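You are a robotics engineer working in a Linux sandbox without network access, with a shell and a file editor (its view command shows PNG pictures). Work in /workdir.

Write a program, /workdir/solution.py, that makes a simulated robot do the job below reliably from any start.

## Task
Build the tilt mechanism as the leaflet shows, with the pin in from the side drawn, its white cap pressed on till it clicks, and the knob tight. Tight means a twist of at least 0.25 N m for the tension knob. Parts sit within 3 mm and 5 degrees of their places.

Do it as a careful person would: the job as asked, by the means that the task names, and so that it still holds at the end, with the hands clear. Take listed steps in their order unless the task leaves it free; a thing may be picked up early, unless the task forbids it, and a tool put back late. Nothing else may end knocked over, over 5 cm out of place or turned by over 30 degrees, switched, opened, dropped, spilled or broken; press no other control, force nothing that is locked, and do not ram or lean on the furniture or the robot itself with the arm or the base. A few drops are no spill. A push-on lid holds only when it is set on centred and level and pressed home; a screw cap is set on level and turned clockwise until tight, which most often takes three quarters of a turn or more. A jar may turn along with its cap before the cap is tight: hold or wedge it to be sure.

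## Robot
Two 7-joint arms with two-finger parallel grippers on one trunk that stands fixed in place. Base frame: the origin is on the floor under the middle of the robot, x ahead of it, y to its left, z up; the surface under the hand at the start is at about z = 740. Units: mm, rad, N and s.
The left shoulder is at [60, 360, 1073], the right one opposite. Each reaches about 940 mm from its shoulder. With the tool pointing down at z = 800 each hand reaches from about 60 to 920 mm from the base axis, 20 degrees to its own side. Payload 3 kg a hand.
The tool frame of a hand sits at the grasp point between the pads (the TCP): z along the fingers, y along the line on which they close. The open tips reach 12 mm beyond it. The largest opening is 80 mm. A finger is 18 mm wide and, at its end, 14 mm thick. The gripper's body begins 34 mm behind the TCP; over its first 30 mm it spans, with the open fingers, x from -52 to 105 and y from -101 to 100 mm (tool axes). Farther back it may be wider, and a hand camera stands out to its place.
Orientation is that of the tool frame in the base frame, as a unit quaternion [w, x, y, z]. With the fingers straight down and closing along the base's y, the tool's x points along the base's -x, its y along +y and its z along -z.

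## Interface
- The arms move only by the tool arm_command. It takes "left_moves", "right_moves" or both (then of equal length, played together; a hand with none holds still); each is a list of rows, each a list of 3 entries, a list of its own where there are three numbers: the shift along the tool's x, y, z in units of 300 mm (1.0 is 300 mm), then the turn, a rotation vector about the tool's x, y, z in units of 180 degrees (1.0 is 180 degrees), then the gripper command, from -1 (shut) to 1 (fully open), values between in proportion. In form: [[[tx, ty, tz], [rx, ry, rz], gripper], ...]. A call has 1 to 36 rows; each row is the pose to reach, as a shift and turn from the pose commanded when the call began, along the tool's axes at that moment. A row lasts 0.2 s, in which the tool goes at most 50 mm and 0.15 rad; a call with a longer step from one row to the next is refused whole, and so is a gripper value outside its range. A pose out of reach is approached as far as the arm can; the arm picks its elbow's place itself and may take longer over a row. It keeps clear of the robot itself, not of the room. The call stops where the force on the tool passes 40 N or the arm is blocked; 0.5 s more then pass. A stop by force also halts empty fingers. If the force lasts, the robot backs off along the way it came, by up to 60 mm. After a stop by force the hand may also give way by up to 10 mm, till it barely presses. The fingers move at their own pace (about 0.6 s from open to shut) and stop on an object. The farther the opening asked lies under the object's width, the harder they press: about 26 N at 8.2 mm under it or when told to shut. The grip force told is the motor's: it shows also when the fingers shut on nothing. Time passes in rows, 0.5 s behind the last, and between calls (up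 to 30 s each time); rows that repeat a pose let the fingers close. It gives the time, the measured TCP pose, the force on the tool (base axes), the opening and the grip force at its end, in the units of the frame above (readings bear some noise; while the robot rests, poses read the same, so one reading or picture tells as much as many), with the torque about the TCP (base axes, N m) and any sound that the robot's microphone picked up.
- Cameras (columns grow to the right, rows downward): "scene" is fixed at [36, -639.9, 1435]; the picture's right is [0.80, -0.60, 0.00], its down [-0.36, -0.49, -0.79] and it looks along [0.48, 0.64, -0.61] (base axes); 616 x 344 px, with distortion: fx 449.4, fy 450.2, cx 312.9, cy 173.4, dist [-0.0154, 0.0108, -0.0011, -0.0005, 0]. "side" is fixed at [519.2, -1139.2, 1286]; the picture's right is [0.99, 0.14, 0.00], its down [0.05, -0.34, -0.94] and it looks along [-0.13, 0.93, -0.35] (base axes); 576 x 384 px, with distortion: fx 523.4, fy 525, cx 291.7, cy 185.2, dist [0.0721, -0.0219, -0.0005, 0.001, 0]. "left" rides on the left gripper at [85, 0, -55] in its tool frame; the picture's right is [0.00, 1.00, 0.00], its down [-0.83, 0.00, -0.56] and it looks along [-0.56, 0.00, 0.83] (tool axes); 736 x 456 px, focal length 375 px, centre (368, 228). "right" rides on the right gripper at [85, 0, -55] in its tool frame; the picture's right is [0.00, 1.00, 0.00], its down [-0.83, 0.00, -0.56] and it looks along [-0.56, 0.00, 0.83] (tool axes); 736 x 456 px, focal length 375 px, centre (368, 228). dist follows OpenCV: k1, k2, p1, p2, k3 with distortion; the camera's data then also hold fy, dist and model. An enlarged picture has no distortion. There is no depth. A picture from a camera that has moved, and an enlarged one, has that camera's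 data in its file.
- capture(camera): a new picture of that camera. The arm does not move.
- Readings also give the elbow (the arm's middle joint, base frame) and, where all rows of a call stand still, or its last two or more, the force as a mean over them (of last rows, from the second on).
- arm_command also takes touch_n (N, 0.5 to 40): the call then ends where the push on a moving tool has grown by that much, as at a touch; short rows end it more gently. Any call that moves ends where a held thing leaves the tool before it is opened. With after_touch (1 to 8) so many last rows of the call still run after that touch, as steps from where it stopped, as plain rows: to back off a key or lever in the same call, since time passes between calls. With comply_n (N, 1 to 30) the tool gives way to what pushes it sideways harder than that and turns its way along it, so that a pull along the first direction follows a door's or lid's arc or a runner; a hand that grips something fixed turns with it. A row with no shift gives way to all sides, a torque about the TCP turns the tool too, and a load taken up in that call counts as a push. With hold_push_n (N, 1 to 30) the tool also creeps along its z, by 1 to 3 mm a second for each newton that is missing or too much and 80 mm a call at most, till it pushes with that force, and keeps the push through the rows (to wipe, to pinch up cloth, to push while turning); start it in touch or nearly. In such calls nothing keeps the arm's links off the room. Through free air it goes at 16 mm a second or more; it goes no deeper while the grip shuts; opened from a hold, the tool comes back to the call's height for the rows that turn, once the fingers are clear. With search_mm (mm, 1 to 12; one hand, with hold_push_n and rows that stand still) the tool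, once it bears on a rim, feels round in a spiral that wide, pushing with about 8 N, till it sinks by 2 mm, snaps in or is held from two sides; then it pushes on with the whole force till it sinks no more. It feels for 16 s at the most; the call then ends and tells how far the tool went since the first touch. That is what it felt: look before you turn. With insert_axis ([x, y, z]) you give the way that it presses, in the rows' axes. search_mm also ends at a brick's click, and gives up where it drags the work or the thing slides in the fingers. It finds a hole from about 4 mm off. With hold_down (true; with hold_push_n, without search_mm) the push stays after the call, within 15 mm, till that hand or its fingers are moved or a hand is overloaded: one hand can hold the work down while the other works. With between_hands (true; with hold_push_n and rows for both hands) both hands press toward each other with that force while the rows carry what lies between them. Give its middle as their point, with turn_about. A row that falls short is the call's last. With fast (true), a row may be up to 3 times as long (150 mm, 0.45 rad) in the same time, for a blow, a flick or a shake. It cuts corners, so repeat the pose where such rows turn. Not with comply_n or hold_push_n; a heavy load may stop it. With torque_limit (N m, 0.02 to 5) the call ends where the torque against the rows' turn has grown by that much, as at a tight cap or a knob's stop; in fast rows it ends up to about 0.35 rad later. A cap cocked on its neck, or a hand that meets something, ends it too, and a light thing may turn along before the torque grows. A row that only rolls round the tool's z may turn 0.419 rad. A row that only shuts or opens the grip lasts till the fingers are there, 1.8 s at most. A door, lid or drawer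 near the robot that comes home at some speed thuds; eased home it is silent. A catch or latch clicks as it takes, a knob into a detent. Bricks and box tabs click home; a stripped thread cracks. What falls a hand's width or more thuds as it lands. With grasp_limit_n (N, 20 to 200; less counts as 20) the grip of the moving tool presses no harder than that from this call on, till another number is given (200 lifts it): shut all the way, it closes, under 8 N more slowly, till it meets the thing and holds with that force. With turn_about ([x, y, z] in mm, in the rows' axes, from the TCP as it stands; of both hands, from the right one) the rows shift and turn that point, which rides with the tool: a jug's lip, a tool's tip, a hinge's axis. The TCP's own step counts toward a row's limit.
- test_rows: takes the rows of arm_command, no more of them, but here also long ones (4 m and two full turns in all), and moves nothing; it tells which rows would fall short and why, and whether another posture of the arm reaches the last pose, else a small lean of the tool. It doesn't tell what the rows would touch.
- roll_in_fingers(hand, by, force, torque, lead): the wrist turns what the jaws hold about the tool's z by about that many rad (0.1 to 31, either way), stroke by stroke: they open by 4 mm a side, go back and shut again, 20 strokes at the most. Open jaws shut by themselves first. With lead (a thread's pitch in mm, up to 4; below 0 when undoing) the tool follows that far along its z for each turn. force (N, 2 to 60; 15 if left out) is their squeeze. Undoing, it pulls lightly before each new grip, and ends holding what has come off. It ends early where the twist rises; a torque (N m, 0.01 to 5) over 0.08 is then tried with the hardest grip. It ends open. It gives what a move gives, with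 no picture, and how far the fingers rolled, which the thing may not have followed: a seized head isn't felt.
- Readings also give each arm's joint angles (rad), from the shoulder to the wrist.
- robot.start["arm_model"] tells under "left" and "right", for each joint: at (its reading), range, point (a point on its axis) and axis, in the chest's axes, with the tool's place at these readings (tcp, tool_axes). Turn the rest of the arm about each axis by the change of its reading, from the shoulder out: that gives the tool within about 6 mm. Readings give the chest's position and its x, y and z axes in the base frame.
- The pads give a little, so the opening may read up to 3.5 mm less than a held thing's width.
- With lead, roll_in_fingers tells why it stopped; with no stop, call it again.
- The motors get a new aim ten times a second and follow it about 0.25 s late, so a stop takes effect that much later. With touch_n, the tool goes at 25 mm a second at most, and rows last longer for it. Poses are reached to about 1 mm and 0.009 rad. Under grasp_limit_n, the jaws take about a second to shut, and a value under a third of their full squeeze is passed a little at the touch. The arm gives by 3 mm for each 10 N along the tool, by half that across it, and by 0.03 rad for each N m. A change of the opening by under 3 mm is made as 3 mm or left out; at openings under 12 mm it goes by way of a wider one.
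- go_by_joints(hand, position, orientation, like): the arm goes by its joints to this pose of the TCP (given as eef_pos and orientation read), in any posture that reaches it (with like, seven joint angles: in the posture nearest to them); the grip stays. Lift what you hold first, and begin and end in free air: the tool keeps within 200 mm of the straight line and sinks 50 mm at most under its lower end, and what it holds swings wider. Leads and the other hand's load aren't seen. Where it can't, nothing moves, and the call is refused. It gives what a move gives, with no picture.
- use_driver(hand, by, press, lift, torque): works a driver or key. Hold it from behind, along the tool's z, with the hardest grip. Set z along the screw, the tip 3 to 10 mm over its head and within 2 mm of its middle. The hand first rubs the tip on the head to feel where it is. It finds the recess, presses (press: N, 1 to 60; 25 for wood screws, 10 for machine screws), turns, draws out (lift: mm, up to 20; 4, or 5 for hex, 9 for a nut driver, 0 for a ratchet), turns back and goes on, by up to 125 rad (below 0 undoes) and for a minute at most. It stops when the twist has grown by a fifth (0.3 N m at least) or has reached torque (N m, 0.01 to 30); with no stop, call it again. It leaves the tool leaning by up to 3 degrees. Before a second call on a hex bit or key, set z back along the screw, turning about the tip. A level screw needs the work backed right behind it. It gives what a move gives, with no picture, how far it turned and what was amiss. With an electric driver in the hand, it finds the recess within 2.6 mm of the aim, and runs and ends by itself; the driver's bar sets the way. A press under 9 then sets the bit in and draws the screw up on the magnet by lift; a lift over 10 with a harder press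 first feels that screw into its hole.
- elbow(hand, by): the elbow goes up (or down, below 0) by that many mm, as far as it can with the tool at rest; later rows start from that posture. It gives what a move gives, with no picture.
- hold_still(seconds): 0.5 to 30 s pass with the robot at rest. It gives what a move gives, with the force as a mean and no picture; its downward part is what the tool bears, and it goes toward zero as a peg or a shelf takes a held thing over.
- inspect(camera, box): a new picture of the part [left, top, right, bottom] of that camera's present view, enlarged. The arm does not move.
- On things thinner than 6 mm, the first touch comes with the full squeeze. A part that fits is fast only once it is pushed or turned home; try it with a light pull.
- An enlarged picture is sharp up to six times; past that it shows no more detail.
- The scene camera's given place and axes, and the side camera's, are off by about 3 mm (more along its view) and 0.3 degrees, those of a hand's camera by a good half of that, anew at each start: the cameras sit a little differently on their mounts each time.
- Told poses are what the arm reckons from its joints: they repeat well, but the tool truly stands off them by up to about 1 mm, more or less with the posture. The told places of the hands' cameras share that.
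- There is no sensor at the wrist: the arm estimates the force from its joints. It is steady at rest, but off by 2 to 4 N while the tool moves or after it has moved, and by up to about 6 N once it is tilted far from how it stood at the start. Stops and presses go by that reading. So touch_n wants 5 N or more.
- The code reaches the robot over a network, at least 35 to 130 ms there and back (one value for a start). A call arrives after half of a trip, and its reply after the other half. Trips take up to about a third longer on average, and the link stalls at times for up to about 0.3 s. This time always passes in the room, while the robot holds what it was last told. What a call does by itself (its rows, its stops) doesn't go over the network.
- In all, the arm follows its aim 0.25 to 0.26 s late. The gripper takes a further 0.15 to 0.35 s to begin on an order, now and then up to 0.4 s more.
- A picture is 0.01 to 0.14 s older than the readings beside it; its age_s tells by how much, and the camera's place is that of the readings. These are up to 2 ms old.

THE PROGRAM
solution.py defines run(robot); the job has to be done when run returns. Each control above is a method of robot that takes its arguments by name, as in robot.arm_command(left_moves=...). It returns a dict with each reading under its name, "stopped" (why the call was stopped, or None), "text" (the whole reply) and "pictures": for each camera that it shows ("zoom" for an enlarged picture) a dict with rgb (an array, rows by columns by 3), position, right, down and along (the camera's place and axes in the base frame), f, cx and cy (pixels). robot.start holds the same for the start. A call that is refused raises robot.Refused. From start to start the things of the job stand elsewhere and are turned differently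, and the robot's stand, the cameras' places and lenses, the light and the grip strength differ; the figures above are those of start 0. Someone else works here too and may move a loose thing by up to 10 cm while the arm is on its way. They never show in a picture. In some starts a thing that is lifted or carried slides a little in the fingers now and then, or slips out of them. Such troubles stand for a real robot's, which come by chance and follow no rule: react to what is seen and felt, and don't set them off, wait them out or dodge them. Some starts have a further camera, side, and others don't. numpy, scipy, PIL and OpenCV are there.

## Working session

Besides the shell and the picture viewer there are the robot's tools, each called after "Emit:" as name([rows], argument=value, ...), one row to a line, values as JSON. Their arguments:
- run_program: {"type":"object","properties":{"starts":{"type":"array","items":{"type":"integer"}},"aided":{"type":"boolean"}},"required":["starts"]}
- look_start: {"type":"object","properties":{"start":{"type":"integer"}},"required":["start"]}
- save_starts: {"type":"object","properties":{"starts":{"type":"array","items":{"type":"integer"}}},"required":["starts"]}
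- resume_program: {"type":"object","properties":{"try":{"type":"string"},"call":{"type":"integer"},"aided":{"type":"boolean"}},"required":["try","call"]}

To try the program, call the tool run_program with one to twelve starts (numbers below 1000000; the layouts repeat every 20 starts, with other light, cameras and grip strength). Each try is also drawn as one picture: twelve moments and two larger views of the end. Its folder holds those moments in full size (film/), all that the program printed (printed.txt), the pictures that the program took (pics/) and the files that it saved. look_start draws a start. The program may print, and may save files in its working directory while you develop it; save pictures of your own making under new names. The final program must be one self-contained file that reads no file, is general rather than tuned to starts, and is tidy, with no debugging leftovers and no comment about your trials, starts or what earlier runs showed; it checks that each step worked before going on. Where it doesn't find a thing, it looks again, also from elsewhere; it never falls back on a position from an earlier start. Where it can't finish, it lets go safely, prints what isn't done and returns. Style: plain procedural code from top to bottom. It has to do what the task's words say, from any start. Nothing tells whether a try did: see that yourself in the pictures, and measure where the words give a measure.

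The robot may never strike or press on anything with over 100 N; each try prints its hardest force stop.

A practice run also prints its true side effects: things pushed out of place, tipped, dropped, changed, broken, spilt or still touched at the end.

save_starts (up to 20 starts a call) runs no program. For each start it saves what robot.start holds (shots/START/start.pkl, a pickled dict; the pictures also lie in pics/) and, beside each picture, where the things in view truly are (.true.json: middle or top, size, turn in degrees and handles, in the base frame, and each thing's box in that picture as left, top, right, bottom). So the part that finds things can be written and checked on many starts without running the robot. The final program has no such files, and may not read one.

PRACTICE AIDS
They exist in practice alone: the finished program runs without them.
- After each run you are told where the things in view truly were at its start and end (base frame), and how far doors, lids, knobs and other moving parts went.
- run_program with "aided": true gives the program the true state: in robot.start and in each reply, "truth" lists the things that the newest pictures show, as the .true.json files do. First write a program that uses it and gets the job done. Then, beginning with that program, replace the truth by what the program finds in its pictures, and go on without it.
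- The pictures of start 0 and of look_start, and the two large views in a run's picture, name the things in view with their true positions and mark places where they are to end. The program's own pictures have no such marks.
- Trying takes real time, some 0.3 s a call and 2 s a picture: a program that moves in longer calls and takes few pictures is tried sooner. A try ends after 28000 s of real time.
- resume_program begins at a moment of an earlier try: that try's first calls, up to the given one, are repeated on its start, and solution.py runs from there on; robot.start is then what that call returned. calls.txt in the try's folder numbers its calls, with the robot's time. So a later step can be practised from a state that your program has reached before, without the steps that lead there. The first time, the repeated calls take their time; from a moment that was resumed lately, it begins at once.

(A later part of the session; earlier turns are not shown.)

```bash
cd /workdir && cat debug.py inject.py stress.py build.sh mkresume.sh resume.py kl.py; cat inject.txt; ls runs | tail -20
```

```text
# ================= development only
_fit, _call, _see, _attempt, _plan, _count = fit, call, see, attempt, plan_pick, [0, 0]
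np.set_printoptions(precision=2, suppress=True, linewidth=200)
_log = open("log.txt", "w", buffering=1)
_last = {}


def log(*a):
    print(*a, file=_log)


def fit(views, shape, guess, slack, others=(), reach=4.0):
    T, share, n = _fit(views, shape, guess, slack, others, reach)
    _last.setdefault("fits", []).append((round(float(share), 2), n))
    if len(shape) == 1 and shape[0] is SHAPES["pin"][0]:
        _last["head"] = " head %.2f/%d" % _last["fits"].pop()
    _last.update(view=views[0], others=others)
    return T, share, n


def see(hand, name, guess, *a, **k):
    _last["fits"], _last["head"] = [], ""
    T, share = _see(hand, name, guess, *a, **k)
    _count[0] += 1
    rel = six(inv(plate()) @ T) * (1, 1, 1, 57.3, 57.3, 57.3) if state.places["plate"] and name != "plate" and length((T - plate())[:2, 3]) < 130 else ""
    log(f"   see {_count[0]:03d} {hand[0]} {name} {share:.2f}", " ".join("%.2f/%d" % f for f in sorted(_last["fits"])[::-1][:3]) if len(_last["fits"]) > 1 else "", "up %s" % T[2, :3] if T[2, 2] < 0.99 else "", "at", T[:3, 3], "yaw %.1f" % np.degrees(yaw_of(T)),
        "moved", six(inv(guess) @ T) * (1, 1, 1, 57.3, 57.3, 57.3), rel, _last["head"])
    view = _last["view"]
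    im = (255 * (view["soft"] / 255) ** 0.7).astype(np.uint8).copy()
    for u, v in project(view, apply(T, visible_edges(view, shape_of(hand, name), T, _last["others"])[:, :3])):
        cv2.circle(im, (int(u * 8), int(v * 8)), 8, (255, 0, 255), -1, cv2.LINE_AA, 3)
    im = im[::-1, ::-1, ::-1].copy()
    cv2.putText(im, f"{_count[0]:03d} {name} {share:.2f}", (5, 20), 0, 0.7, (0, 255, 255), 2)
    cv2.imwrite(f"fit_{_count[0]:03d}.jpg", im)
    return T, share


def call(control, **arguments):
    _count[1] += 1
    r = _call(control, **arguments)
    if control not in ("capture", "inspect", "test_rows"):
        extra = [l for l in r["text"].split("\n") if not l.startswith(("left_", "right_", "chest", "time_s", "truth", "left joints", "right joints"))]
        for h in [h for h in SIDE if h + "_moves" in arguments or arguments.get("hand") == h or control == "hold_still" and h == getattr(state, "turning_hand", "")]:
            T = tool(h)
            log(f"      [{_count[1]} t={r['time_s']:.0f}] {h[0]} {len(arguments[h + '_moves']) if h + '_moves' in arguments else control}", T[:3, 3].round(1), "yaw %.0f" % np.degrees(np.arctan2(-T[0, 1], T[1, 1])), "F", np.array(r[h + "_force"]),
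                "Mz", r[h + "_torque"][2], "o", r[h + "_opening"], "g", r[h + "_finger_force"], "q", np.array(r[h + "_joint angles"])[[0, 1, 2, 6]], "Ey", round(r[h + "_elbow"][1]),
                {k: v for k, v in arguments.items() if not k.endswith("moves") and k not in ("position", "orientation", "like", "seconds", "hand")} or "", " | ".join(extra)[:300])
    return r


def plan_pick(name, *a):
    p = _plan(name, *a)
    G = p.place @ p.grip
    log("  plan", name, p.hand, "ready" if p.ready else "RELAY", "cost %.2f" % p.cost, p.place[:3, 3], "up", p.place[2, :3], "gap %.1f" % clearance(G, grasp_boxes(p.width, 4), obstacles(but=p.place)), "w", p.width, np.array(p.point), "tilt %.2f" % np.arcsin(G[2, 0]), "last", p.last_tilt)
    return p


def attempt(what, step, *arguments):
    import pickle
    log("=====", what, "after call", _count[1])
    pickle.dump({k: v for k, v in vars(state).items() if k != "robot"}, open(f"state_{_count[1]}.pkl", "wb"))

    def logged(*a):
        try:
            step(*a)
        except Setback as why:
            log("!!!!! SETBACK", why)
            raise
        except Exception:
            import traceback
            log("!!!!! FAULT", traceback.format_exc())
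            print("FAULT", traceback.format_exc()[-300:])
            raise SystemExit
            raise
    return _attempt(what, logged, *arguments)


# ================= development only: practice drops.  /workdir/inject.txt: one line per run, "name:phase[:share] ... [stop=N]"
import fcntl, inspect
with open("/workdir/inject.txt", "r+") as _f:
    fcntl.flock(_f, fcntl.LOCK_EX)
    _lines = _f.read().strip().split("\n")
    _f.seek(0); _f.truncate(); _f.write("\n".join(_lines[1:]) + "\n")
_todo = [w.split(":") for w in _lines[0].split() if ":" in w]
print("INJECT", _lines[0])
for w in _lines[0].split():
    if w.startswith("stop="):
        STEPS[:] = STEPS[:int(w[5:])]
    if w == "noturn":
        def straddle_knob(hand):
            raise SystemExit
_follow = follow


def follow(ways, **options):
    names = [f.function for f in inspect.stack()[1:6]]
    phase = ("lift" if "rise" in names else "mid" if names[0] == "travel" else
             "hover" if "creep" in names else "low" if names[0] == "move" and names[1] in ("lower_onto", "slide_in") else "")
    for hand, poses in ways.items():
        job = next((j for j in _todo if hand in state.held and j[0] == state.held[hand].name and j[1] == phase), None)
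        if job and "clear_hands" not in names:
            _todo.remove(job)
            log("##### INJECT", job)
            k = max(1, int(len(poses) * float((job + [0.5])[2])))
            held = state.held.pop(hand)
            if k > 1:
                _follow({hand: poses[:k - 1]}, **options)
            if len(job) > 3:
                back = tool(hand)
                move({hand: shifted(back @ pose(turn=(0, -float(job[3]), 0)), (0, 0, 25))})
                set_jaws(hand, opening(hand) + 20)
                move({hand: shifted(tool(hand), (0, 0, 40))})
                move({hand: shifted(back, (0, 0, 60))})
            else:
                state.jaws[hand] = min(80, opening(hand) + 8)
                _follow({hand: (poses[k - 1:] + poses[-1:] * 3)[:3]}, **options)
            state.slipped[held.name] = hand, tool(hand) @ held.pose
            raise Setback(f"the {held.name} was dropped for practice")
    return _follow(ways, **options)


# ================= development only: repeated drops, "name*count[*maxshare]"
_left = {w.split("*")[0]: [int(w.split("*")[1]), float((w.split("*") + [1])[2])] for w in _lines[0].split() if "*" in w}
_src, _open, _fetch, _attempt2 = {}, {}, fetch, attempt
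_rng = np.random.default_rng()


def fetch(name, target, grips=None, hands=SIDE):
    hand = _fetch(name, target, grips, hands)
    if name in _open:
        log("##### RECOVERED", name, "in %.0f s" % (state.reading["time_s"] - _open.pop(name)))
    if name in _left and _left[name][0] and not any(j[0] == name for j in _todo):
        _left[name][0] -= 1
        held = state.held[hand]
        if name in _src:
            src = _src[name]
            back = src @ inv(held.pose) if name in CRADLES else shifted(tool(hand), (src - tool(hand) @ held.pose)[:3, 3])
            back = shifted(back, (0, 0, 20))
            if posture(hand, back) is not None and length(wrist(hand, back)[0] - SHOULDER[hand]) < 700 and length((back - rest_pose(OTHER[hand]))[:2, 3]) > 230:
                approach(hand, back)
        _src.setdefault(name, held.source)
        _todo.append([name, "mid", round(_rng.uniform(0, _left[name][1]), 2)])
        _open[name] = state.reading["time_s"]
    return hand


_call3 = call


def call(control, **arguments):
    if _open and state.reading["time_s"] - min(_open.values()) > 420:
        log("##### GAVE UP")
        raise SystemExit
    return _call3(control, **arguments)


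def attempt(what, step, *a):
    while True:
        dropped = []

        def guarded(*a):
            try:
                step(*a)
            except Setback as why:
                if "practice" not in str(why):
                    raise
                dropped.append(1)
                clear_hands()
        ok = _attempt2(what, guarded, *a)
        if not (ok and dropped):
            return ok
#!/bin/bash
cd /workdir; cat p1_geom.py p2_parts.py p3_arm.py p4_find.py p5_job.py "$@" > solution.py; python -m py_compile solution.py && python -m pyflakes solution.py 2>/dev/null; wc -l solution.py
#!/bin/bash
# usage: mkresume.sh RUNDIR CALL FIRST_STEP [LAST_STEP]  -> builds a solution.py for resume_program
cd /workdir
cat > resume.py <<F


def begin(robot):
    import pickle
    vars(state).update(pickle.load(open("/workdir/runs/$1/state_$2.pkl", "rb")), robot=robot)
    state.reading = {**state.reading, **robot.start}
    _count[1] = $2
    STEPS[:] = STEPS[$3:${4:-None}]
F
./build.sh debug.py resume.py


def begin(robot):
    import pickle
    vars(state).update(pickle.load(open("/workdir/runs/023_start62/state_102.pkl", "rb")), robot=robot)
    state.reading = {**state.reading, **robot.start}
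    _count[1] = 102
    STEPS[:] = STEPS[4:None]
"""kl.py RUN [pattern] : compact log, hold_still lines collapsed to their Mz"""
import sys, re, glob
f = glob.glob(f'/workdir/runs/{sys.argv[1]}*/log.txt')[0]
pat = sys.argv[2] if len(sys.argv) > 2 else '===== the knob'
skip = int(sys.argv[3]) if len(sys.argv) > 3 else 0
n = int(sys.argv[4]) if len(sys.argv) > 4 else 200
L = open(f).read(); L = L[L.index(pat):].split('\n')
out, mz = [], []
for l in L:
    l = re.sub(r' +', ' ', l).replace('[ ', '[')
    if 'hold_still' in l:
        mz.append(float(re.search(r'Mz ([-\d.]+)', l).group(1))); continue
    if mz: out.append('     Mz ' + ' '.join('%.2f' % m for m in mz)); mz = []
    l = re.sub(r' q \[[^]]*\] Ey [-\d]+', '', l)
    l = re.sub(r'stops so far: \d+, the hardest at \d+ N( \| )?', '', l)
    l = re.sub(r"\{'grasp_limit_n': (\d+)\}", r'G\1', l); l = re.sub(r"\{'touch_n': (\d+)\}", r'T\1', l)
    l = re.sub(r"\{'hold_push_n': (\d+)\}", r'P\1', l); l = re.sub(r"\{'by': ([\d.]{1,4}).*?\}", r'by \1', l)
    l = re.sub(r'the force on the tool changed by as much.*', 'TOUCH', l); l = re.sub(r'the force on the tool passed its limit.*', 'FORCE STOP', l)
    l = re.sub(r' moved \[[^]]*\]', '', l)
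    out.append(l[:200])
print('\n'.join(out[skip:skip + n]))

035_start342
035_start343
035_start346
035_start348
035_start355
035_start359
036_start342
036_start343
036_start346
036_start348
036_start355
036_start360
037_start361
037_start364
037_start367
037_start369
037_start370
037_start371
037_start376
037_start378
```

```bash
cd /workdir && python kl.py 037_start369 "===== the cover" 0 90 | cut -c1-220
```

```text
===== the cover after call 487
 plan cover right ready cost 0.11 [407.91 -11.45 740.59] up [0. 0. 1.] gap 20.0 w 45 [-0. 0.02 13.5 ] tilt -0.00 last None
 [488 t=618] r 8 [407.7 -11.2 866. ] yaw 90 F [1.3 0.8 0. ] Mz 0.05 o 80.1 g 0.1 
 see 137 r cover 0.96 at [408.03 -12.68 740.93] yaw 0.0 
 plan cover right ready cost 0.15 [408.03 -12.68 740.93] up [0. 0. 1.] gap 20.0 w 45 [-0. 0.02 13.5 ] tilt -0.00 last None
 [491 t=621] r 2 [408. -10.9 866.1] yaw 90 F [0.6 0.7 0.3] Mz 0.07 o 59.0 g 0.1 G200 
 [492 t=624] r 4 [407.7 -12.1 791. ] yaw 90 F [0.8 1.7 -0.2] Mz 0.09 o 59.0 g 0.0 T12 
 see 138 r cover 0.94 at [408.38 -13.21 740.45] yaw 0.0 
 [494 t=626] r 3 [408.4 -13.3 763. ] yaw 90 F [1.1 1. 0.4] Mz 0.2 o 59.0 g 0.0 T8 
 [495 t=627] r 2 [408.3 -13.4 762.7] yaw 90 F [1.1 0.7 0.3] Mz 0.19 o 49.1 g 0.1 G200 
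 [496 t=628] r 2 [408.3 -13.4 762.7] yaw 90 F [1.4 0.9 0.5] Mz 0.19 o 45.5 g 18.8 G20 
 [497 t=629] r 1 [408.4 -13.7 782.4] yaw 90 F [1.8 1.3 -0.8] Mz 0.05 o 45.5 g 18.7 
##### INJECT ['cover', 'mid', 0.01]
 [498 t=630] r 3 [460.7 10.4 784.8] yaw 90 F [1.2 0.3 0.7] Mz -0.04 o 53.5 g 0.1 
 [499 t=632] l 2 [539.9 470.4 1050.4] yaw -0 F [0.6 0.4 -1. ] Mz 0.0 o 80.1 g 0.1 G200 
 [500 t=632] l 2 [539.9 470.4 1050.4] yaw 0 F [0.4 0.5 -1.1] Mz 0.0 o 80.1 g 0.0 G200 
 [501 t=633] r 2 [460.8 10.2 784.6] yaw 90 F [1.5 0.3 0.8] Mz -0.04 o 57.4 g 0.0 G200 
 [502 t=634] r 3 [461.1 10.6 865.6] yaw 90 F [1.8 0.9 0.1] Mz 0.18 o 57.4 g 0.0 
 [503 t=636] r 2 [461.2 10.6 865.9] yaw 90 F [1.4 1. 0.5] Mz 0.19 o 79.4 g 0.1 G200 
===== the cover after call 503
 [504 t=637] l 5 [540.6 470.5 1060. ] yaw -0 F [0.6 0.7 -0.9] Mz 0.01 o 80.1 g 0.0 
 [504 t=637] r 5 [461.2 9.9 1060.2] yaw 90 F [0.9 1. -0.8] Mz 0.07 o 79.4 g 0.1 
 [505 t=641] l 13 [620.1 190. 1060.8] yaw 0 F [0.1 0.9 -0.8] Mz 0.08 o 80.1 g 0.1 
 [505 t=641] r 13 [620.5 -189.9 1060.3] yaw -0 F [1. 0. 0.2] Mz 0.02 o 79.4 g 0.1 
 see 139 l knob 0.24 0.24/232 0.21/290 0.21/267 at [430.42 -3.34 740.02] yaw 19.5 
 see 140 l cover 0.97 0.97/117 0.60/121 0.56/119 at [424.36 -6.52 741.04] yaw -60.0 
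 see 141 l cover 0.97 at [424.33 -6.54 740.93] yaw -60.0 
 plan cover left ready cost 1.63 [424.33 -6.54 740.93] up [0. 0. 1.] gap 20.0 w 45 [-0. 0.02 13.5 ] tilt -0.00 last None
 [511 t=648] r 4 [540.4 -288.6 1048.6] yaw 0 F [2.6 1. -1.4] Mz 0.09 o 79.4 g 0.1 
 [512 t=651] l 13 [424.7 -6.8 866.6] yaw -90 F [1.1 0.4 -0.9] Mz 0.06 o 80.1 g 0.0 
 see 142 l cover 0.95 at [425.11 -6.52 740.44] yaw -60.0 
 plan cover left ready cost -0.23 [425.11 -6.52 740.44] up [0. 0. 1.] gap 20.0 w 45 [-0. 0.02 13.5 ] tilt -0.00 last None
 [515 t=653] l 2 [424.2 -6.5 866.5] yaw -90 F [0.5 0.2 -0.7] Mz 0.03 o 59.0 g 0.0 G200 
 [516 t=657] l 4 [424.9 -6.1 790.7] yaw -90 F [0.7 0.1 0. ] Mz 0.11 o 59.0 g 0.0 T12 
 see 143 l cover 0.99 at [425.49 -7.2 740.3 ] yaw -60.0 
 [518 t=659] l 3 [425.6 -7.3 763.3] yaw -90 F [-0.3 1.1 0.4] Mz 0.08 o 59.0 g 0.0 T8 
 [519 t=660] l 2 [425.6 -7.3 762.9] yaw -90 F [-0.4 1. 0.3] Mz 0.06 o 49.1 g 0.2 G200 
 [520 t=661] l 2 [425.6 -7.3 762.8] yaw -90 F [-0.4 1. 0.3] Mz 0.06 o 45.3 g 18.5 G20 
 [521 t=662] l 1 [425.3 -7.2 782.8] yaw -90 F [0.4 0.1 -0.8] Mz -0.01 o 45.3 g 18.2 
##### RECOVERED cover in 33 s
 [522 t=663] l 1 [408.9 -13.2 784.6] yaw -90 F [1.2 0.6 0.4] Mz 0.07 o 45.3 g 18.7 
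##### INJECT ['cover', 'mid', 0.8]
 [523 t=665] l 9 [566. 58.1 868.5] yaw -80 F [-0.3 0.7 -0.5] Mz 0.12 o 45.3 g 18.6 
 [524 t=666] l 3 [619.6 82.2 875.1] yaw -76 F [0.3 0.5 0.7] Mz 0.07 o 53.5 g 0.0 
 [525 t=668] l 2 [619.6 82.6 874.9] yaw -76 F [0.7 0.4 0.7] Mz 0.08 o 57.4 g 0.1 G200 
 [526 t=669] l 2 [619.7 82.6 874.9] yaw -76 F [0.6 0.4 0.8] Mz 0.07 o 80.1 g 0.0 G200 
 [527 t=670] r 2 [540.1 -288.7 1049.4] yaw 0 F [2.3 0.8 -1.3] Mz 0.04 o 79.4 g 0.0 G200 
 [528 t=671] r 2 [540.1 -288.7 1049.4] yaw 0 F [2.1 0.8 -1.2] Mz 0.04 o 79.4 g 0.0 G200 
===== the cover after call 528
 [529 t=672] l 5 [619.5 82.5 1060. ] yaw -76 F [0.4 0.1 -0.8] Mz 0.0 o 80.1 g 0.0 
 [529 t=672] r 5 [540.8 -288.6 1059. ] yaw 0 F [2.1 1.1 -0.5] Mz 0.04 o 79.4 g 0.0 
 [530 t=675] l 11 [620.8 188.5 1060.1] yaw -0 F [0.2 -0.5 0. ] Mz 0.01 o 80.1 g 0.0 
 [530 t=675] r 11 [620.4 -189.8 1059.9] yaw -0 F [2.1 -0.6 0.3] Mz 0.17 o 79.4 g 0.0 
 see 144 l cover 0.62 0.62/181 0.57/215 0.56/215 up [-0.57 -0.3 0.77] at [580.09 53.7 792.48] yaw 60.8 [-6.39 -37.17 48.57 -37.47 19.84 64.92] 
 see 145 l cover 0.55 up [-0.56 -0.28 0.78] at [579.31 54.2 792.86] yaw 60.9 [-7.17 -36.67 48.95 -35.79 20.64 64.55] 
 see 146 l cover 0.27 0.27/110 0.26/110 0.25/122 at [637.65 -199.97 730.6 ] yaw -59.8 
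 [536 t=688] l 1 [620.8 188.4 1060.1] yaw -0 F [0.5 -0.1 -0.5] Mz 0.02 o 80.1 g 0.0 
 [536 t=688] r 1 [620.4 -189.6 1059.9] yaw 0 F [2.2 -0.6 0.3] Mz 0.17 o 79.4 g 0.0 
 [537 t=690] l 5 [450.8 190.3 1059.8] yaw 0 F [0.2 1.2 -0.8] Mz 0.16 o 80.1 g 0.1 
 [537 t=690] r 5 [450.3 -190.8 1059.9] yaw 0 F [1.9 0.8 -0.2] Mz 0.01 o 79.4 g 0.1 
 see 147 l knob 0.28 0.28/266 0.24/335 0.22/260 at [628.24 -208.77 740.08] yaw 26.0 
 see 148 l cover 0.32 0.32/221 0.31/137 0.30/217 up [-0.99 0.01 0.12] at [620.16 -168.99 769.9 ] yaw -138.3 
 [542 t=698] l 1 [451. 190.2 1059.9] yaw 0 F [0.2 1.6 -0.5] Mz 0.15 o 80.1 g 0.0 
 [542 t=698] r 1 [450.5 -190.9 1059.9] yaw -0 F [2. 0.4 -0.4] Mz 0.01 o 79.4 g 0.0 
 [543 t=701] l 7 [689.7 229.4 1060.8] yaw -0 F [0.6 0.8 -0.5] Mz 0.11 o 80.1 g 0.1 
 [543 t=701] r 7 [689.5 -229.3 1060.4] yaw 0 F [1.6 0.8 0. ] Mz 0.05 o 79.4 g 0.1 
 see 149 l cover 0.31 0.31/229 0.30/230 0.24/181 up [-0.68 -0.13 0.72] at [1015.71 243.77 749.34] yaw -14.8 
 see 150 l cover 0.62 0.62/141 0.46/120 0.44/124 up [-0.8 0.15 0.57] at [573.23 50.3 798.8 ] yaw 92.0 [-13.23 -40.59 54.9 -31.38 51.07 77.63] 
 see 151 l cover 0.59 up [-0.8 0.15 0.58] at [573.23 50.28 798.21] yaw 91.8 [-13.23 -40.61 54.31 -31.04 50.62 77.73] 
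 see 152 l cover 0.34 0.34/182 0.30/118 0.24/143 up [-0.99 0. 0.1 ] at [581.66 388.71 770.7 ] yaw 179.9 
 see 153 l cover 0.20 0.20/209 0.18/217 0.17/277 up [-1. 0. 0.02] at [874.11 195.11 780.39] yaw -178.6 
 see 154 r cover 0.35 0.35/230 0.34/170 0.25/209 up [-1. -0. 0.] at [929.8 -283.06 760.77] yaw 73.3 
 [552 t=728] l 1 [689.6 229.4 1060.6] yaw -0 F [0.7 0.9 -0.6] Mz 0.11 o 80.1 g 0.0 
 [552 t=728] r 1 [689.5 -229.3 1060.5] yaw 0 F [1.9 0.8 0.3] Mz 0.06 o 79.4 g 0.0 
 [553 t=729] l 5 [539.7 320.2 1059.7] yaw 0 F [-0.7 0.6 -1.9] Mz 0.02 o 80.1 g 0.0 
 [553 t=729] r 5 [540. -320.1 1059.9] yaw 0 F [1. 1.4 0.1] Mz 0.2 o 79.4 g 0.1 
 see 155 l cover 0.34 0.34/151 0.25/115 up [0. -0. -1.] at [591.09 37.65 770.7 ] yaw -0.0 [4.69 -53.17 26.79 -180.01 -0.41 -0.17] 
 see 156 l knob 0.15 0.16/167 0.15/216 0.13/146 at [591.83 36.95 742.26] yaw -0.4 [5.43 -53.86 -1.65 -0.1 0.01 -0.11] 
 see 157 l cover 0.95 0.95/166 0.92/125 0.91/101 up [-0.95 0. 0.33] at [353.22 230.28 766.71] yaw -179.3 
 see 158 l cover 0.96 up [-0.95 0. 0.33] at [352.25 226.65 763.92] yaw -179.3 
 plan cover right RELAY cost 10.54 [352.25 226.65 763.92] up [-0.95 0. 0.33] gap 20.0 w 45 [-0. 0.02 13.5 ] tilt 0.60 last -0.55
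 [560 t=736] l 5 [539.9 470.4 1050.1] yaw -0 F [0. 0.6 -0.5] Mz 0.06 o 80.1 g 0.1 
 [561 t=739] r 14 [428. -14. 865.1] yaw 101 F [2.6 1.1 0.8] Mz 0.05 o 79.4 g 0.1 
 [562 t=742] r 11 [339.1 226.7 866. ] yaw 180 F [2.9 1.5 0.8] Mz -0.11 o 79.4 g 0.0 
 see 159 r cover 0.29 up [-0.95 0.01 0.3 ] at [350.47 226. 765.23] yaw -179.2 
 [565 t=744] l 5 [540.1 471. 1059.9] yaw -0 F [0.5 1.2 -1.1] Mz 0.05 o 80.1 g 0.0 
 [565 t=744] r 5 [339.6 226.2 1059.6] yaw -180 F [2.1 2.1 0.5] Mz 0.04 o 79.4 g 0.2 
 [566 t=747] l 14 [620.2 189.8 1059.7] yaw -0 F [0.1 0.3 -0.9] Mz 0.07 o 80.1 g 0.0 right hand out of reach, approached as far as the arm can: row 10 (row 10: the arm would meet the other arm; short b
 [566 t=747] r 14 [439.2 76.8 1060.5] yaw 116 F [0.6 1.3 -1. ] Mz 0.18 o 79.4 g 0.1 right hand out of reach, approached as far as the arm can: row 10 (row 10: the arm would meet the other arm; short b
 see 160 l cover 0.54 0.54/214 0.52/180 0.51/138 up [-0.64 -0.03 0.77] at [579.65 54.22 793.53] yaw 90.1 [-6.82 -36.65 49.62 -32.79 29.26 87.22] 
```

```bash
cd /workdir && python kl.py 037_start369 "===== the cover" 90 75 | cut -c1-260
```

```text
 see 161 l cover 0.57 up [-0.64 -0.03 0.77] at [579.76 54.24 793.6 ] yaw 90.2 [-6.71 -36.63 49.69 -32.94 28.96 87.34] 
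 see 162 r cover 0.70 0.70/229 0.69/230 0.56/171 up [-0.77 -0.21 -0.61] at [742.49 64.15 777.73] yaw 31.2 
 see 163 r cover 0.69 up [-0.77 -0.21 -0.61] at [746.38 62.01 772.92] yaw 31.2 
 plan cover left RELAY cost 14.26 [746.38 62.01 772.92] up [-0.77 -0.21 -0.61] gap 16.0 w 45 [-0. 0.02 13.5 ] tilt -0.00 last 1.2
 [573 t=763] r 14 [439.9 77.1 1060.5] yaw 116 F [0.4 1.6 -0.7] Mz 0.18 o 79.4 g 0.0 right hand out of reach, approached as far as the arm can: row 1 (row 1: the arm would meet the other arm; short by 
!!!!! SETBACK the right hand was stopped on its way: out of reach
 [574 t=764] l 2 [620.1 189.9 1059.7] yaw -0 F [0.1 0.3 -0.8] Mz 0.05 o 80.1 g 0.1 G200 
 [575 t=765] l 2 [620.1 189.9 1059.7] yaw -0 F [0. 0.2 -0.9] Mz 0.05 o 80.1 g 0.0 G200 
 [576 t=766] r 2 [439.9 77.1 1060.5] yaw 116 F [0.3 1.7 -0.8] Mz 0.18 o 79.4 g 0.0 G200 
 [577 t=766] r 2 [439.9 77.1 1060.5] yaw 116 F [0. 1.6 -0.8] Mz 0.19 o 79.4 g 0.0 G200 
 plan cover left RELAY cost 16.05 [746.38 62.01 772.92] up [-0.77 -0.21 -0.61] gap 6.2 w 45 [-0. 0.02 13.5 ] tilt 0.30 last -0.55
 [578 t=767] r 14 [439.9 77.1 1060.5] yaw 116 F [0.1 1.9 -0.7] Mz 0.19 o 79.4 g 0.0 right hand out of reach, approached as far as the arm can: row 1 (row 1: the arm would meet the other arm; short by 
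!!!!! SETBACK the right hand was stopped on its way: out of reach
 [579 t=768] l 2 [620.1 189.9 1059.7] yaw -0 F [0.1 0.2 -0.9] Mz 0.05 o 80.1 g 0.0 G200 
 [580 t=769] l 2 [620.1 189.9 1059.7] yaw -0 F [-0.1 0.2 -0.9] Mz 0.05 o 80.1 g 0.1 G200 
 [581 t=770] r 2 [439.9 77.1 1060.5] yaw 116 F [0. 1.8 -0.8] Mz 0.19 o 79.4 g 0.1 G200 
 [582 t=771] r 2 [439.9 77.1 1060.6] yaw 116 F [0.2 1.7 -0.6] Mz 0.18 o 79.4 g 0.1 G200 
 plan cover left RELAY cost 18.26 [746.38 62.01 772.92] up [-0.77 -0.21 -0.61] gap 16.0 w 45 [-0. 0.02 13.5 ] tilt -0.00 last 1.2
 [583 t=772] r 14 [439.9 77.1 1060.5] yaw 116 F [0.1 1.8 -0.6] Mz 0.19 o 79.4 g 0.1 right hand out of reach, approached as far as the arm can: row 1 (row 1: the arm would meet the other arm; short by 
!!!!! SETBACK the right hand was stopped on its way: out of reach
 [584 t=773] l 2 [620.1 189.9 1059.7] yaw -0 F [0.1 0.1 -0.8] Mz 0.04 o 80.1 g 0.0 G200 
 [585 t=774] l 2 [620.1 189.9 1059.7] yaw -0 F [0. 0.2 -0.8] Mz 0.05 o 80.1 g 0.0 G200 
 [586 t=775] r 2 [439.9 77.1 1060.5] yaw 116 F [0.4 1.9 -0.9] Mz 0.17 o 79.4 g 0.0 G200 
 [587 t=776] r 2 [439.9 77.1 1060.5] yaw 116 F [0.2 1.8 -0.6] Mz 0.18 o 79.4 g 0.1 G200 
 plan cover left RELAY cost 20.05 [746.38 62.01 772.92] up [-0.77 -0.21 -0.61] gap 6.2 w 45 [-0. 0.02 13.5 ] tilt 0.30 last -0.55
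 [588 t=777] r 14 [439.9 77.1 1060.6] yaw 116 F [0.3 1.7 -0.8] Mz 0.18 o 79.4 g 0.0 right hand out of reach, approached as far as the arm can: row 1 (row 1: the arm would meet the other arm; short by 
!!!!! SETBACK the right hand was stopped on its way: out of reach
 [589 t=778] l 2 [620.1 189.9 1059.7] yaw -0 F [0. 0.1 -0.7] Mz 0.05 o 80.1 g 0.0 G200 
 [590 t=779] l 2 [620.1 189.9 1059.7] yaw -0 F [0.1 0.2 -0.9] Mz 0.05 o 80.1 g 0.1 G200 
 [591 t=780] r 2 [439.9 77.1 1060.5] yaw 116 F [0.3 1.6 -0.8] Mz 0.18 o 79.4 g 0.1 G200 
 [592 t=781] r 2 [439.9 77.1 1060.5] yaw 116 F [0.1 1.7 -0.9] Mz 0.18 o 79.4 g 0.1 G200 
 plan cover left RELAY cost 22.26 [746.38 62.01 772.92] up [-0.77 -0.21 -0.61] gap 16.0 w 45 [-0. 0.02 13.5 ] tilt -0.00 last 1.2
 [593 t=782] r 14 [439.9 77.1 1060.5] yaw 116 F [0.2 1.7 -0.7] Mz 0.18 o 79.4 g 0.1 right hand out of reach, approached as far as the arm can: row 1 (row 1: the arm would meet the other arm; short by 
!!!!! SETBACK the right hand was stopped on its way: out of reach
 [594 t=782] l 2 [620.1 189.9 1059.7] yaw -0 F [0.1 0.1 -0.7] Mz 0.05 o 80.1 g 0.1 G200 
 [595 t=783] l 2 [620.1 189.9 1059.7] yaw -0 F [0. 0.1 -0.8] Mz 0.05 o 80.1 g 0.1 G200 
 [596 t=784] r 2 [439.9 77.1 1060.5] yaw 116 F [0.3 1.8 -0.7] Mz 0.17 o 79.4 g 0.0 G200 
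 [597 t=785] r 2 [439.9 77.1 1060.5] yaw 116 F [0.3 1.9 -0.7] Mz 0.17 o 79.4 g 0.1 G200 
 plan cover left RELAY cost 24.05 [746.38 62.01 772.92] up [-0.77 -0.21 -0.61] gap 6.2 w 45 [-0. 0.02 13.5 ] tilt 0.30 last -0.55
 [598 t=786] r 14 [439.9 77.1 1060.5] yaw 116 F [0.2 1.7 -0.9] Mz 0.17 o 79.4 g 0.0 right hand out of reach, approached as far as the arm can: row 1 (row 1: the arm would meet the other arm; short by 
!!!!! SETBACK the right hand was stopped on its way: out of reach
 [599 t=787] l 2 [620.1 189.9 1059.7] yaw -0 F [0.1 0.1 -0.9] Mz 0.05 o 80.1 g 0.1 G200 
 [600 t=788] l 2 [620.1 189.9 1059.7] yaw -0 F [0.2 0.2 -0.9] Mz 0.05 o 80.1 g 0.0 G200 
 [601 t=789] r 2 [439.9 77.1 1060.5] yaw 116 F [0.2 1.9 -0.9] Mz 0.17 o 79.4 g 0.1 G200 
 [602 t=790] r 2 [439.9 77.1 1060.5] yaw 116 F [0.1 1.8 -0.6] Mz 0.18 o 79.4 g 0.1 G200 
 plan cover left RELAY cost 26.26 [746.38 62.01 772.92] up [-0.77 -0.21 -0.61] gap 16.0 w 45 [-0. 0.02 13.5 ] tilt -0.00 last 1.2
 [603 t=791] r 14 [439.9 77.1 1060.5] yaw 116 F [0.1 2. -0.8] Mz 0.17 o 79.4 g 0.0 right hand out of reach, approached as far as the arm can: row 1 (row 1: the arm would meet the other arm; short by 2
!!!!! SETBACK the right hand was stopped on its way: out of reach
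 [604 t=792] l 2 [620.1 189.9 1059.7] yaw -0 F [0. 0.1 -0.8] Mz 0.05 o 80.1 g 0.0 G200 
 [605 t=793] l 2 [620.1 189.9 1059.7] yaw -0 F [0.2 0.1 -0.8] Mz 0.06 o 80.1 g 0.0 G200 
 [606 t=794] r 2 [439.9 77.1 1060.5] yaw 116 F [0.2 1.8 -0.9] Mz 0.17 o 79.4 g 0.0 G200 
 [607 t=795] r 2 [439.9 77.1 1060.5] yaw 116 F [0.1 1.9 -0.6] Mz 0.17 o 79.4 g 0.1 G200 
 plan cover left RELAY cost 26.99 [746.38 62.01 772.92] up [-0.77 -0.21 -0.61] gap 0.9 w 45 [-0. 0.02 13.5 ] tilt -0.40 last 1.2
 [608 t=796] r 14 [439.9 77.1 1060.5] yaw 116 F [0. 1.7 -0.7] Mz 0.19 o 79.4 g 0.0 right hand out of reach, approached as far as the arm can: row 1 (row 1: the arm would meet the other arm; short by 2
!!!!! SETBACK the right hand was stopped on its way: out of reach
 [609 t=796] l 2 [620.1 189.9 1059.7] yaw -0 F [0.1 0.1 -0.7] Mz 0.05 o 80.1 g 0.0 G200 
 [610 t=798] l 2 [620.1 189.9 1059.7] yaw -0 F [0. 0.1 -0.8] Mz 0.06 o 80.1 g 0.0 G200 
 [611 t=798] r 2 [439.9 77.1 1060.5] yaw 116 F [0. 1.7 -0.8] Mz 0.18 o 79.4 g 0.0 G200 
 [612 t=799] r 2 [439.9 77.1 1060.5] yaw 116 F [0.3 1.7 -0.8] Mz 0.17 o 79.4 g 0.1 G200 
 plan cover left RELAY cost 28.05 [746.38 62.01 772.92] up [-0.77 -0.21 -0.61] gap 6.2 w 45 [-0. 0.02 13.5 ] tilt 0.30 last -0.55
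 [613 t=800] r 14 [439.9 77.1 1060.5] yaw 116 F [0.1 1.7 -0.7] Mz 0.18 o 79.4 g 0.1 right hand out of reach, approached as far as the arm can: row 1 (row 1: the arm would meet the other arm; short by 
!!!!! SETBACK the right hand was stopped on its way: out of reach
 [614 t=801] l 2 [620.1 189.9 1059.7] yaw -0 F [0.1 0.1 -0.8] Mz 0.06 o 80.1 g 0.1 G200 
 [615 t=802] l 2 [620.1 189.9 1059.7] yaw -0 F [0.1 0.1 -0.8] Mz 0.06 o 80.1 g 0.1 G200 
 [616 t=803] r 2 [439.9 77.1 1060.5] yaw 116 F [0.1 1.8 -0.8] Mz 0.17 o 79.4 g 0.2 G200 
 [617 t=804] r 2 [439.9 77.1 1060.5] yaw 116 F [0.2 1.8 -0.6] Mz 0.17 o 79.4 g 0.0 G200 
 plan cover left RELAY cost 30.26 [746.38 62.01 772.92] up [-0.77 -0.21 -0.61] gap 16.0 w 45 [-0. 0.02 13.5 ] tilt -0.00 last 1.2
 [618 t=805] r 14 [439.9 77.1 1060.5] yaw 116 F [-0.1 1.7 -0.9] Mz 0.19 o 79.4 g 0.1 right hand out of reach, approached as far as the arm can: row 1 (row 1: the arm would meet the other arm; short by
!!!!! SETBACK the right hand was stopped on its way: out of reach
 [619 t=806] l 2 [620.1 189.9 1059.7] yaw -0 F [0. 0.1 -0.8] Mz 0.05 o 80.1 g 0.0 G200 
 [620 t=807] l 2 [620.1 189.9 1059.7] yaw -0 F [0.1 0.2 -0.8] Mz 0.06 o 80.1 g 0.0 G200 
 [621 t=808] r 2 [439.9 77.1 1060.5] yaw 116 F [0.1 1.7 -0.9] Mz 0.18 o 79.4 g 0.0 G200 
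 [622 t=809] r 2 [439.9 77.1 1060.5] yaw 116 F [0.1 1.6 -0.7] Mz 0.19 o 79.4 g 0.0 G200 
 plan cover left RELAY cost 30.99 [746.38 62.01 772.92] up [-0.77 -0.21 -0.61] gap 0.9 w 45 [-0. 0.02 13.5 ] tilt -0.40 last 1.2
 [623 t=810] r 14 [439.9 77.1 1060.5] yaw 116 F [0.2 1.7 -0.9] Mz 0.18 o 79.4 g 0.0 right hand out of reach, approached as far as the arm can: row 1 (row 1: the arm would meet the other arm; short by 
```

```bash
cd /workdir && python kl.py 037_start378 "INJECT ['cup', 'mid', 0.87]" 0 70 | grep -v "G200" | cut -c1-240
```

```text
INJECT ['cup', 'mid', 0.87]
 [346 t=432] r 10 [626.3 63.9 842. ] yaw 75 F [1.9 -1.6 -1.1] Mz 0.02 o 38.4 g 20.8 
 [347 t=433] r 3 [620.4 124.3 866.8] yaw 75 F [0.8 -1.6 -1.1] Mz 0.02 o 46.4 g 0.1 
===== the cup after call 351
 see 097 r plate 0.69 at [571.29 123.29 742.73] yaw 0.2 
 see 098 r cup 0.05 at [620.59 122.76 783.84] yaw 0.4 [49.3 -0.68 41.11 0.07 0.16 0.25] 
 see 099 r cup 0.15 0.15/305 0.15/303 0.15/301 up [-0.17 -0.21 0.96] at [620.55 124.81 811.05] yaw -0.8 [49.27 1.37 68.32 -12.05 10.11 0.13] 
!!!!! SETBACK the cup is not in its seat
 [359 t=444] l 5 [540.5 518.8 1059.5] yaw 0 F [-0.8 1. 0.4] Mz -0.01 o 80.0 g 0.0 
 [359 t=444] r 5 [620.2 124.5 1060.2] yaw 75 F [0.2 -0.3 -1.3] Mz 0.04 o 80.0 g 0.1 
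 [360 t=447] l 11 [619.8 189.8 1060. ] yaw -0 F [-1. 0.5 0.7] Mz 0.14 o 80.0 g 0.0 
 [360 t=447] r 11 [619.8 -189.4 1060.9] yaw 0 F [0.8 1.3 -0.5] Mz 0.18 o 80.0 g 0.0 
 see 100 l cup 0.83 0.83/273 0.82/274 0.82/271 up [-0.87 -0.08 0.49] at [618.95 80.37 759.97] yaw -122.0 [47.53 -43.06 17.24 57.07 42.87 -104.07] 
 see 101 l cup 0.81 up [-0.87 -0.08 0.49] at [618.86 80.55 760.28] yaw -122.0 [47.44 -42.89 17.55 57.11 42.88 -104.07] 
 plan cup left RELAY cost 56.13 [618.86 80.55 760.28] up [-0.87 -0.08 0.49] gap -4.0 w 40 [-0.01 -0. 5.5 ] tilt 0.60 last -0.45782181720508486
 [365 t=456] r 4 [539.8 -240.8 1049.4] yaw -0 F [1.1 -0.5 -1.7] Mz 0.13 o 80.0 g 0.1 
 [366 t=459] l 14 [617.8 93.4 867. ] yaw -98 F [-0.6 1.6 -0.4] Mz -0.03 o 80.0 g 0.0 
 [367 t=460] l 2 [618.4 80. 865.7] yaw -111 F [-0.9 1.7 0.2] Mz -0.18 o 80.0 g 0.0 
 see 102 l cup 0.93 up [-0.87 -0.08 0.49] at [620.74 82.02 760.25] yaw -122.1 [49.33 -41.42 17.52 57.09 43.22 -103.85] 
 plan cup left RELAY cost 53.26 [620.74 82.02 760.25] up [-0.87 -0.08 0.49] gap -3.8 w 40 [-0.01 -0. 5.5 ] tilt 0.60 last -0.46129606520295774
 [371 t=466] l 4 [619.8 80.6 801.4] yaw -111 F [-1.2 2.5 3.2] Mz -0.05 o 44.1 g 0.3 T12 stopped in row 4 (left hand): TOUCH
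!!!!! SETBACK the left hand was stopped: stopped in row 4 (left hand): TOUCH
 [373 t=468] l 2 [620. 81.7 865.1] yaw -111 F [-1.2 1.3 -1.2] Mz -0.24 o 48.3 g 0.0 
 plan cup right RELAY cost 56.40 [620.74 82.02 760.25] up [-0.87 -0.08 0.49] gap -3.8 w 40 [-0.01 -0. 5.5 ] tilt -0.55 last 0.5112960652029577
 [377 t=474] l 14 [550. 463.9 1027.4] yaw -14 F [-0.4 -0.3 -1. ] Mz 0.05 o 80.0 g 0.1 
 [378 t=475] l 2 [540.4 518.6 1051.1] yaw -0 F [-0.7 0.4 -0.2] Mz -0.08 o 80.0 g 0.0 
 [379 t=478] r 13 [620.7 81.3 865.3] yaw 69 F [0.9 0.2 0. ] Mz -0.15 o 80.0 g 0.1 
 see 103 r cup 0.95 up [-0.87 -0.09 0.49] at [618. 81.54 759.69] yaw -122.1 [46.59 -41.89 16.96 56.87 43.39 -103.74] 
 plan cup right RELAY cost 61.75 [618. 81.54 759.69] up [-0.87 -0.09 0.49] gap -5.2 w 40 [-0.01 -0. 5.5 ] tilt -0.40 last 0.6606179001030722
 [383 t=484] r 4 [617.7 77.4 798.3] yaw 69 F [-1.3 -0.3 2.2] Mz -0.14 o 44.1 g 0.1 T12 stopped in row 4 (right hand): TOUCH
!!!!! SETBACK the right hand was stopped: stopped in row 4 (right hand): TOUCH
 [387 t=488] r 2 [616.1 77. 865.5] yaw 69 F [0.6 -1.5 0.4] Mz -0.04 o 47.9 g 0.2 
 plan cup left RELAY cost 65.56 [618. 81.54 759.69] up [-0.87 -0.09 0.49] gap -4.8 w 40 [-0.01 -0. 5.5 ] tilt 0.60 last -0.46061790010307224
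 [389 t=493] r 11 [538.4 -239. 1050.8] yaw -0 F [0.2 -0.2 -0.7] Mz -0.06 o 80.0 g 0.0 
 [390 t=496] l 14 [607.5 136.1 865.7] yaw -97 F [-2. 2.1 0.1] Mz -0.16 o 80.0 g 0.0 
 [391 t=497] l 2 [617.2 80.5 866. ] yaw -111 F [-1.1 1.2 -0.5] Mz -0.26 o 80.0 g 0.0 
 see 104 l cup 0.94 up [-0.86 -0.09 0.5 ] at [620.36 80.91 759.92] yaw -121.8 [48.95 -42.53 17.19 55.8 43.54 -103.62] 
 plan cup left RELAY cost 56.47 [620.36 80.91 759.92] up [-0.86 -0.09 0.5 ] gap -3.7 w 40 [-0.01 -0. 5.5 ] tilt 0.60 last -0.45030399627874507
 [395 t=503] l 4 [620.3 79.1 800.1] yaw -110 F [-1.4 1.2 2.4] Mz -0.13 o 44.1 g 0.0 T12 stopped in row 4 (left hand): TOUCH
!!!!! SETBACK the left hand was stopped: stopped in row 4 (left hand): TOUCH
 [397 t=505] l 2 [619.4 80.2 864.9] yaw -110 F [-1.1 0.8 -0.7] Mz -0.2 o 48.1 g 0.1 
 plan cup right RELAY cost 59.57 [620.36 80.91 759.92] up [-0.86 -0.09 0.5 ] gap -3.7 w 40 [-0.01 -0. 5.5 ] tilt -0.55 last 0.500303996278745
 [401 t=512] l 14 [549. 464.9 1025.5] yaw -14 F [0. 0.3 -0.3] Mz -0.03 o 80.0 g 0.0 
 [402 t=513] l 2 [538.7 518.9 1049.7] yaw 0 F [0.1 -0.5 -0.9] Mz -0.02 o 80.0 g 0.1 
 [403 t=516] r 13 [619.8 81.2 866.3] yaw 70 F [0. 0.1 -0.8] Mz -0.04 o 80.0 g 0.0 
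 see 105 r cup 0.96 up [-0.86 -0.09 0.5 ] at [618.79 81.55 759.94] yaw -121.8 [47.37 -41.88 17.21 55.35 43.87 -103.4 ] 
 plan cup right RELAY cost 62.12 [618.79 81.55 759.94] up [-0.86 -0.09 0.5 ] gap -4.4 w 40 [-0.01 -0. 5.5 ] tilt -0.55 last 0.4989659484771687
```

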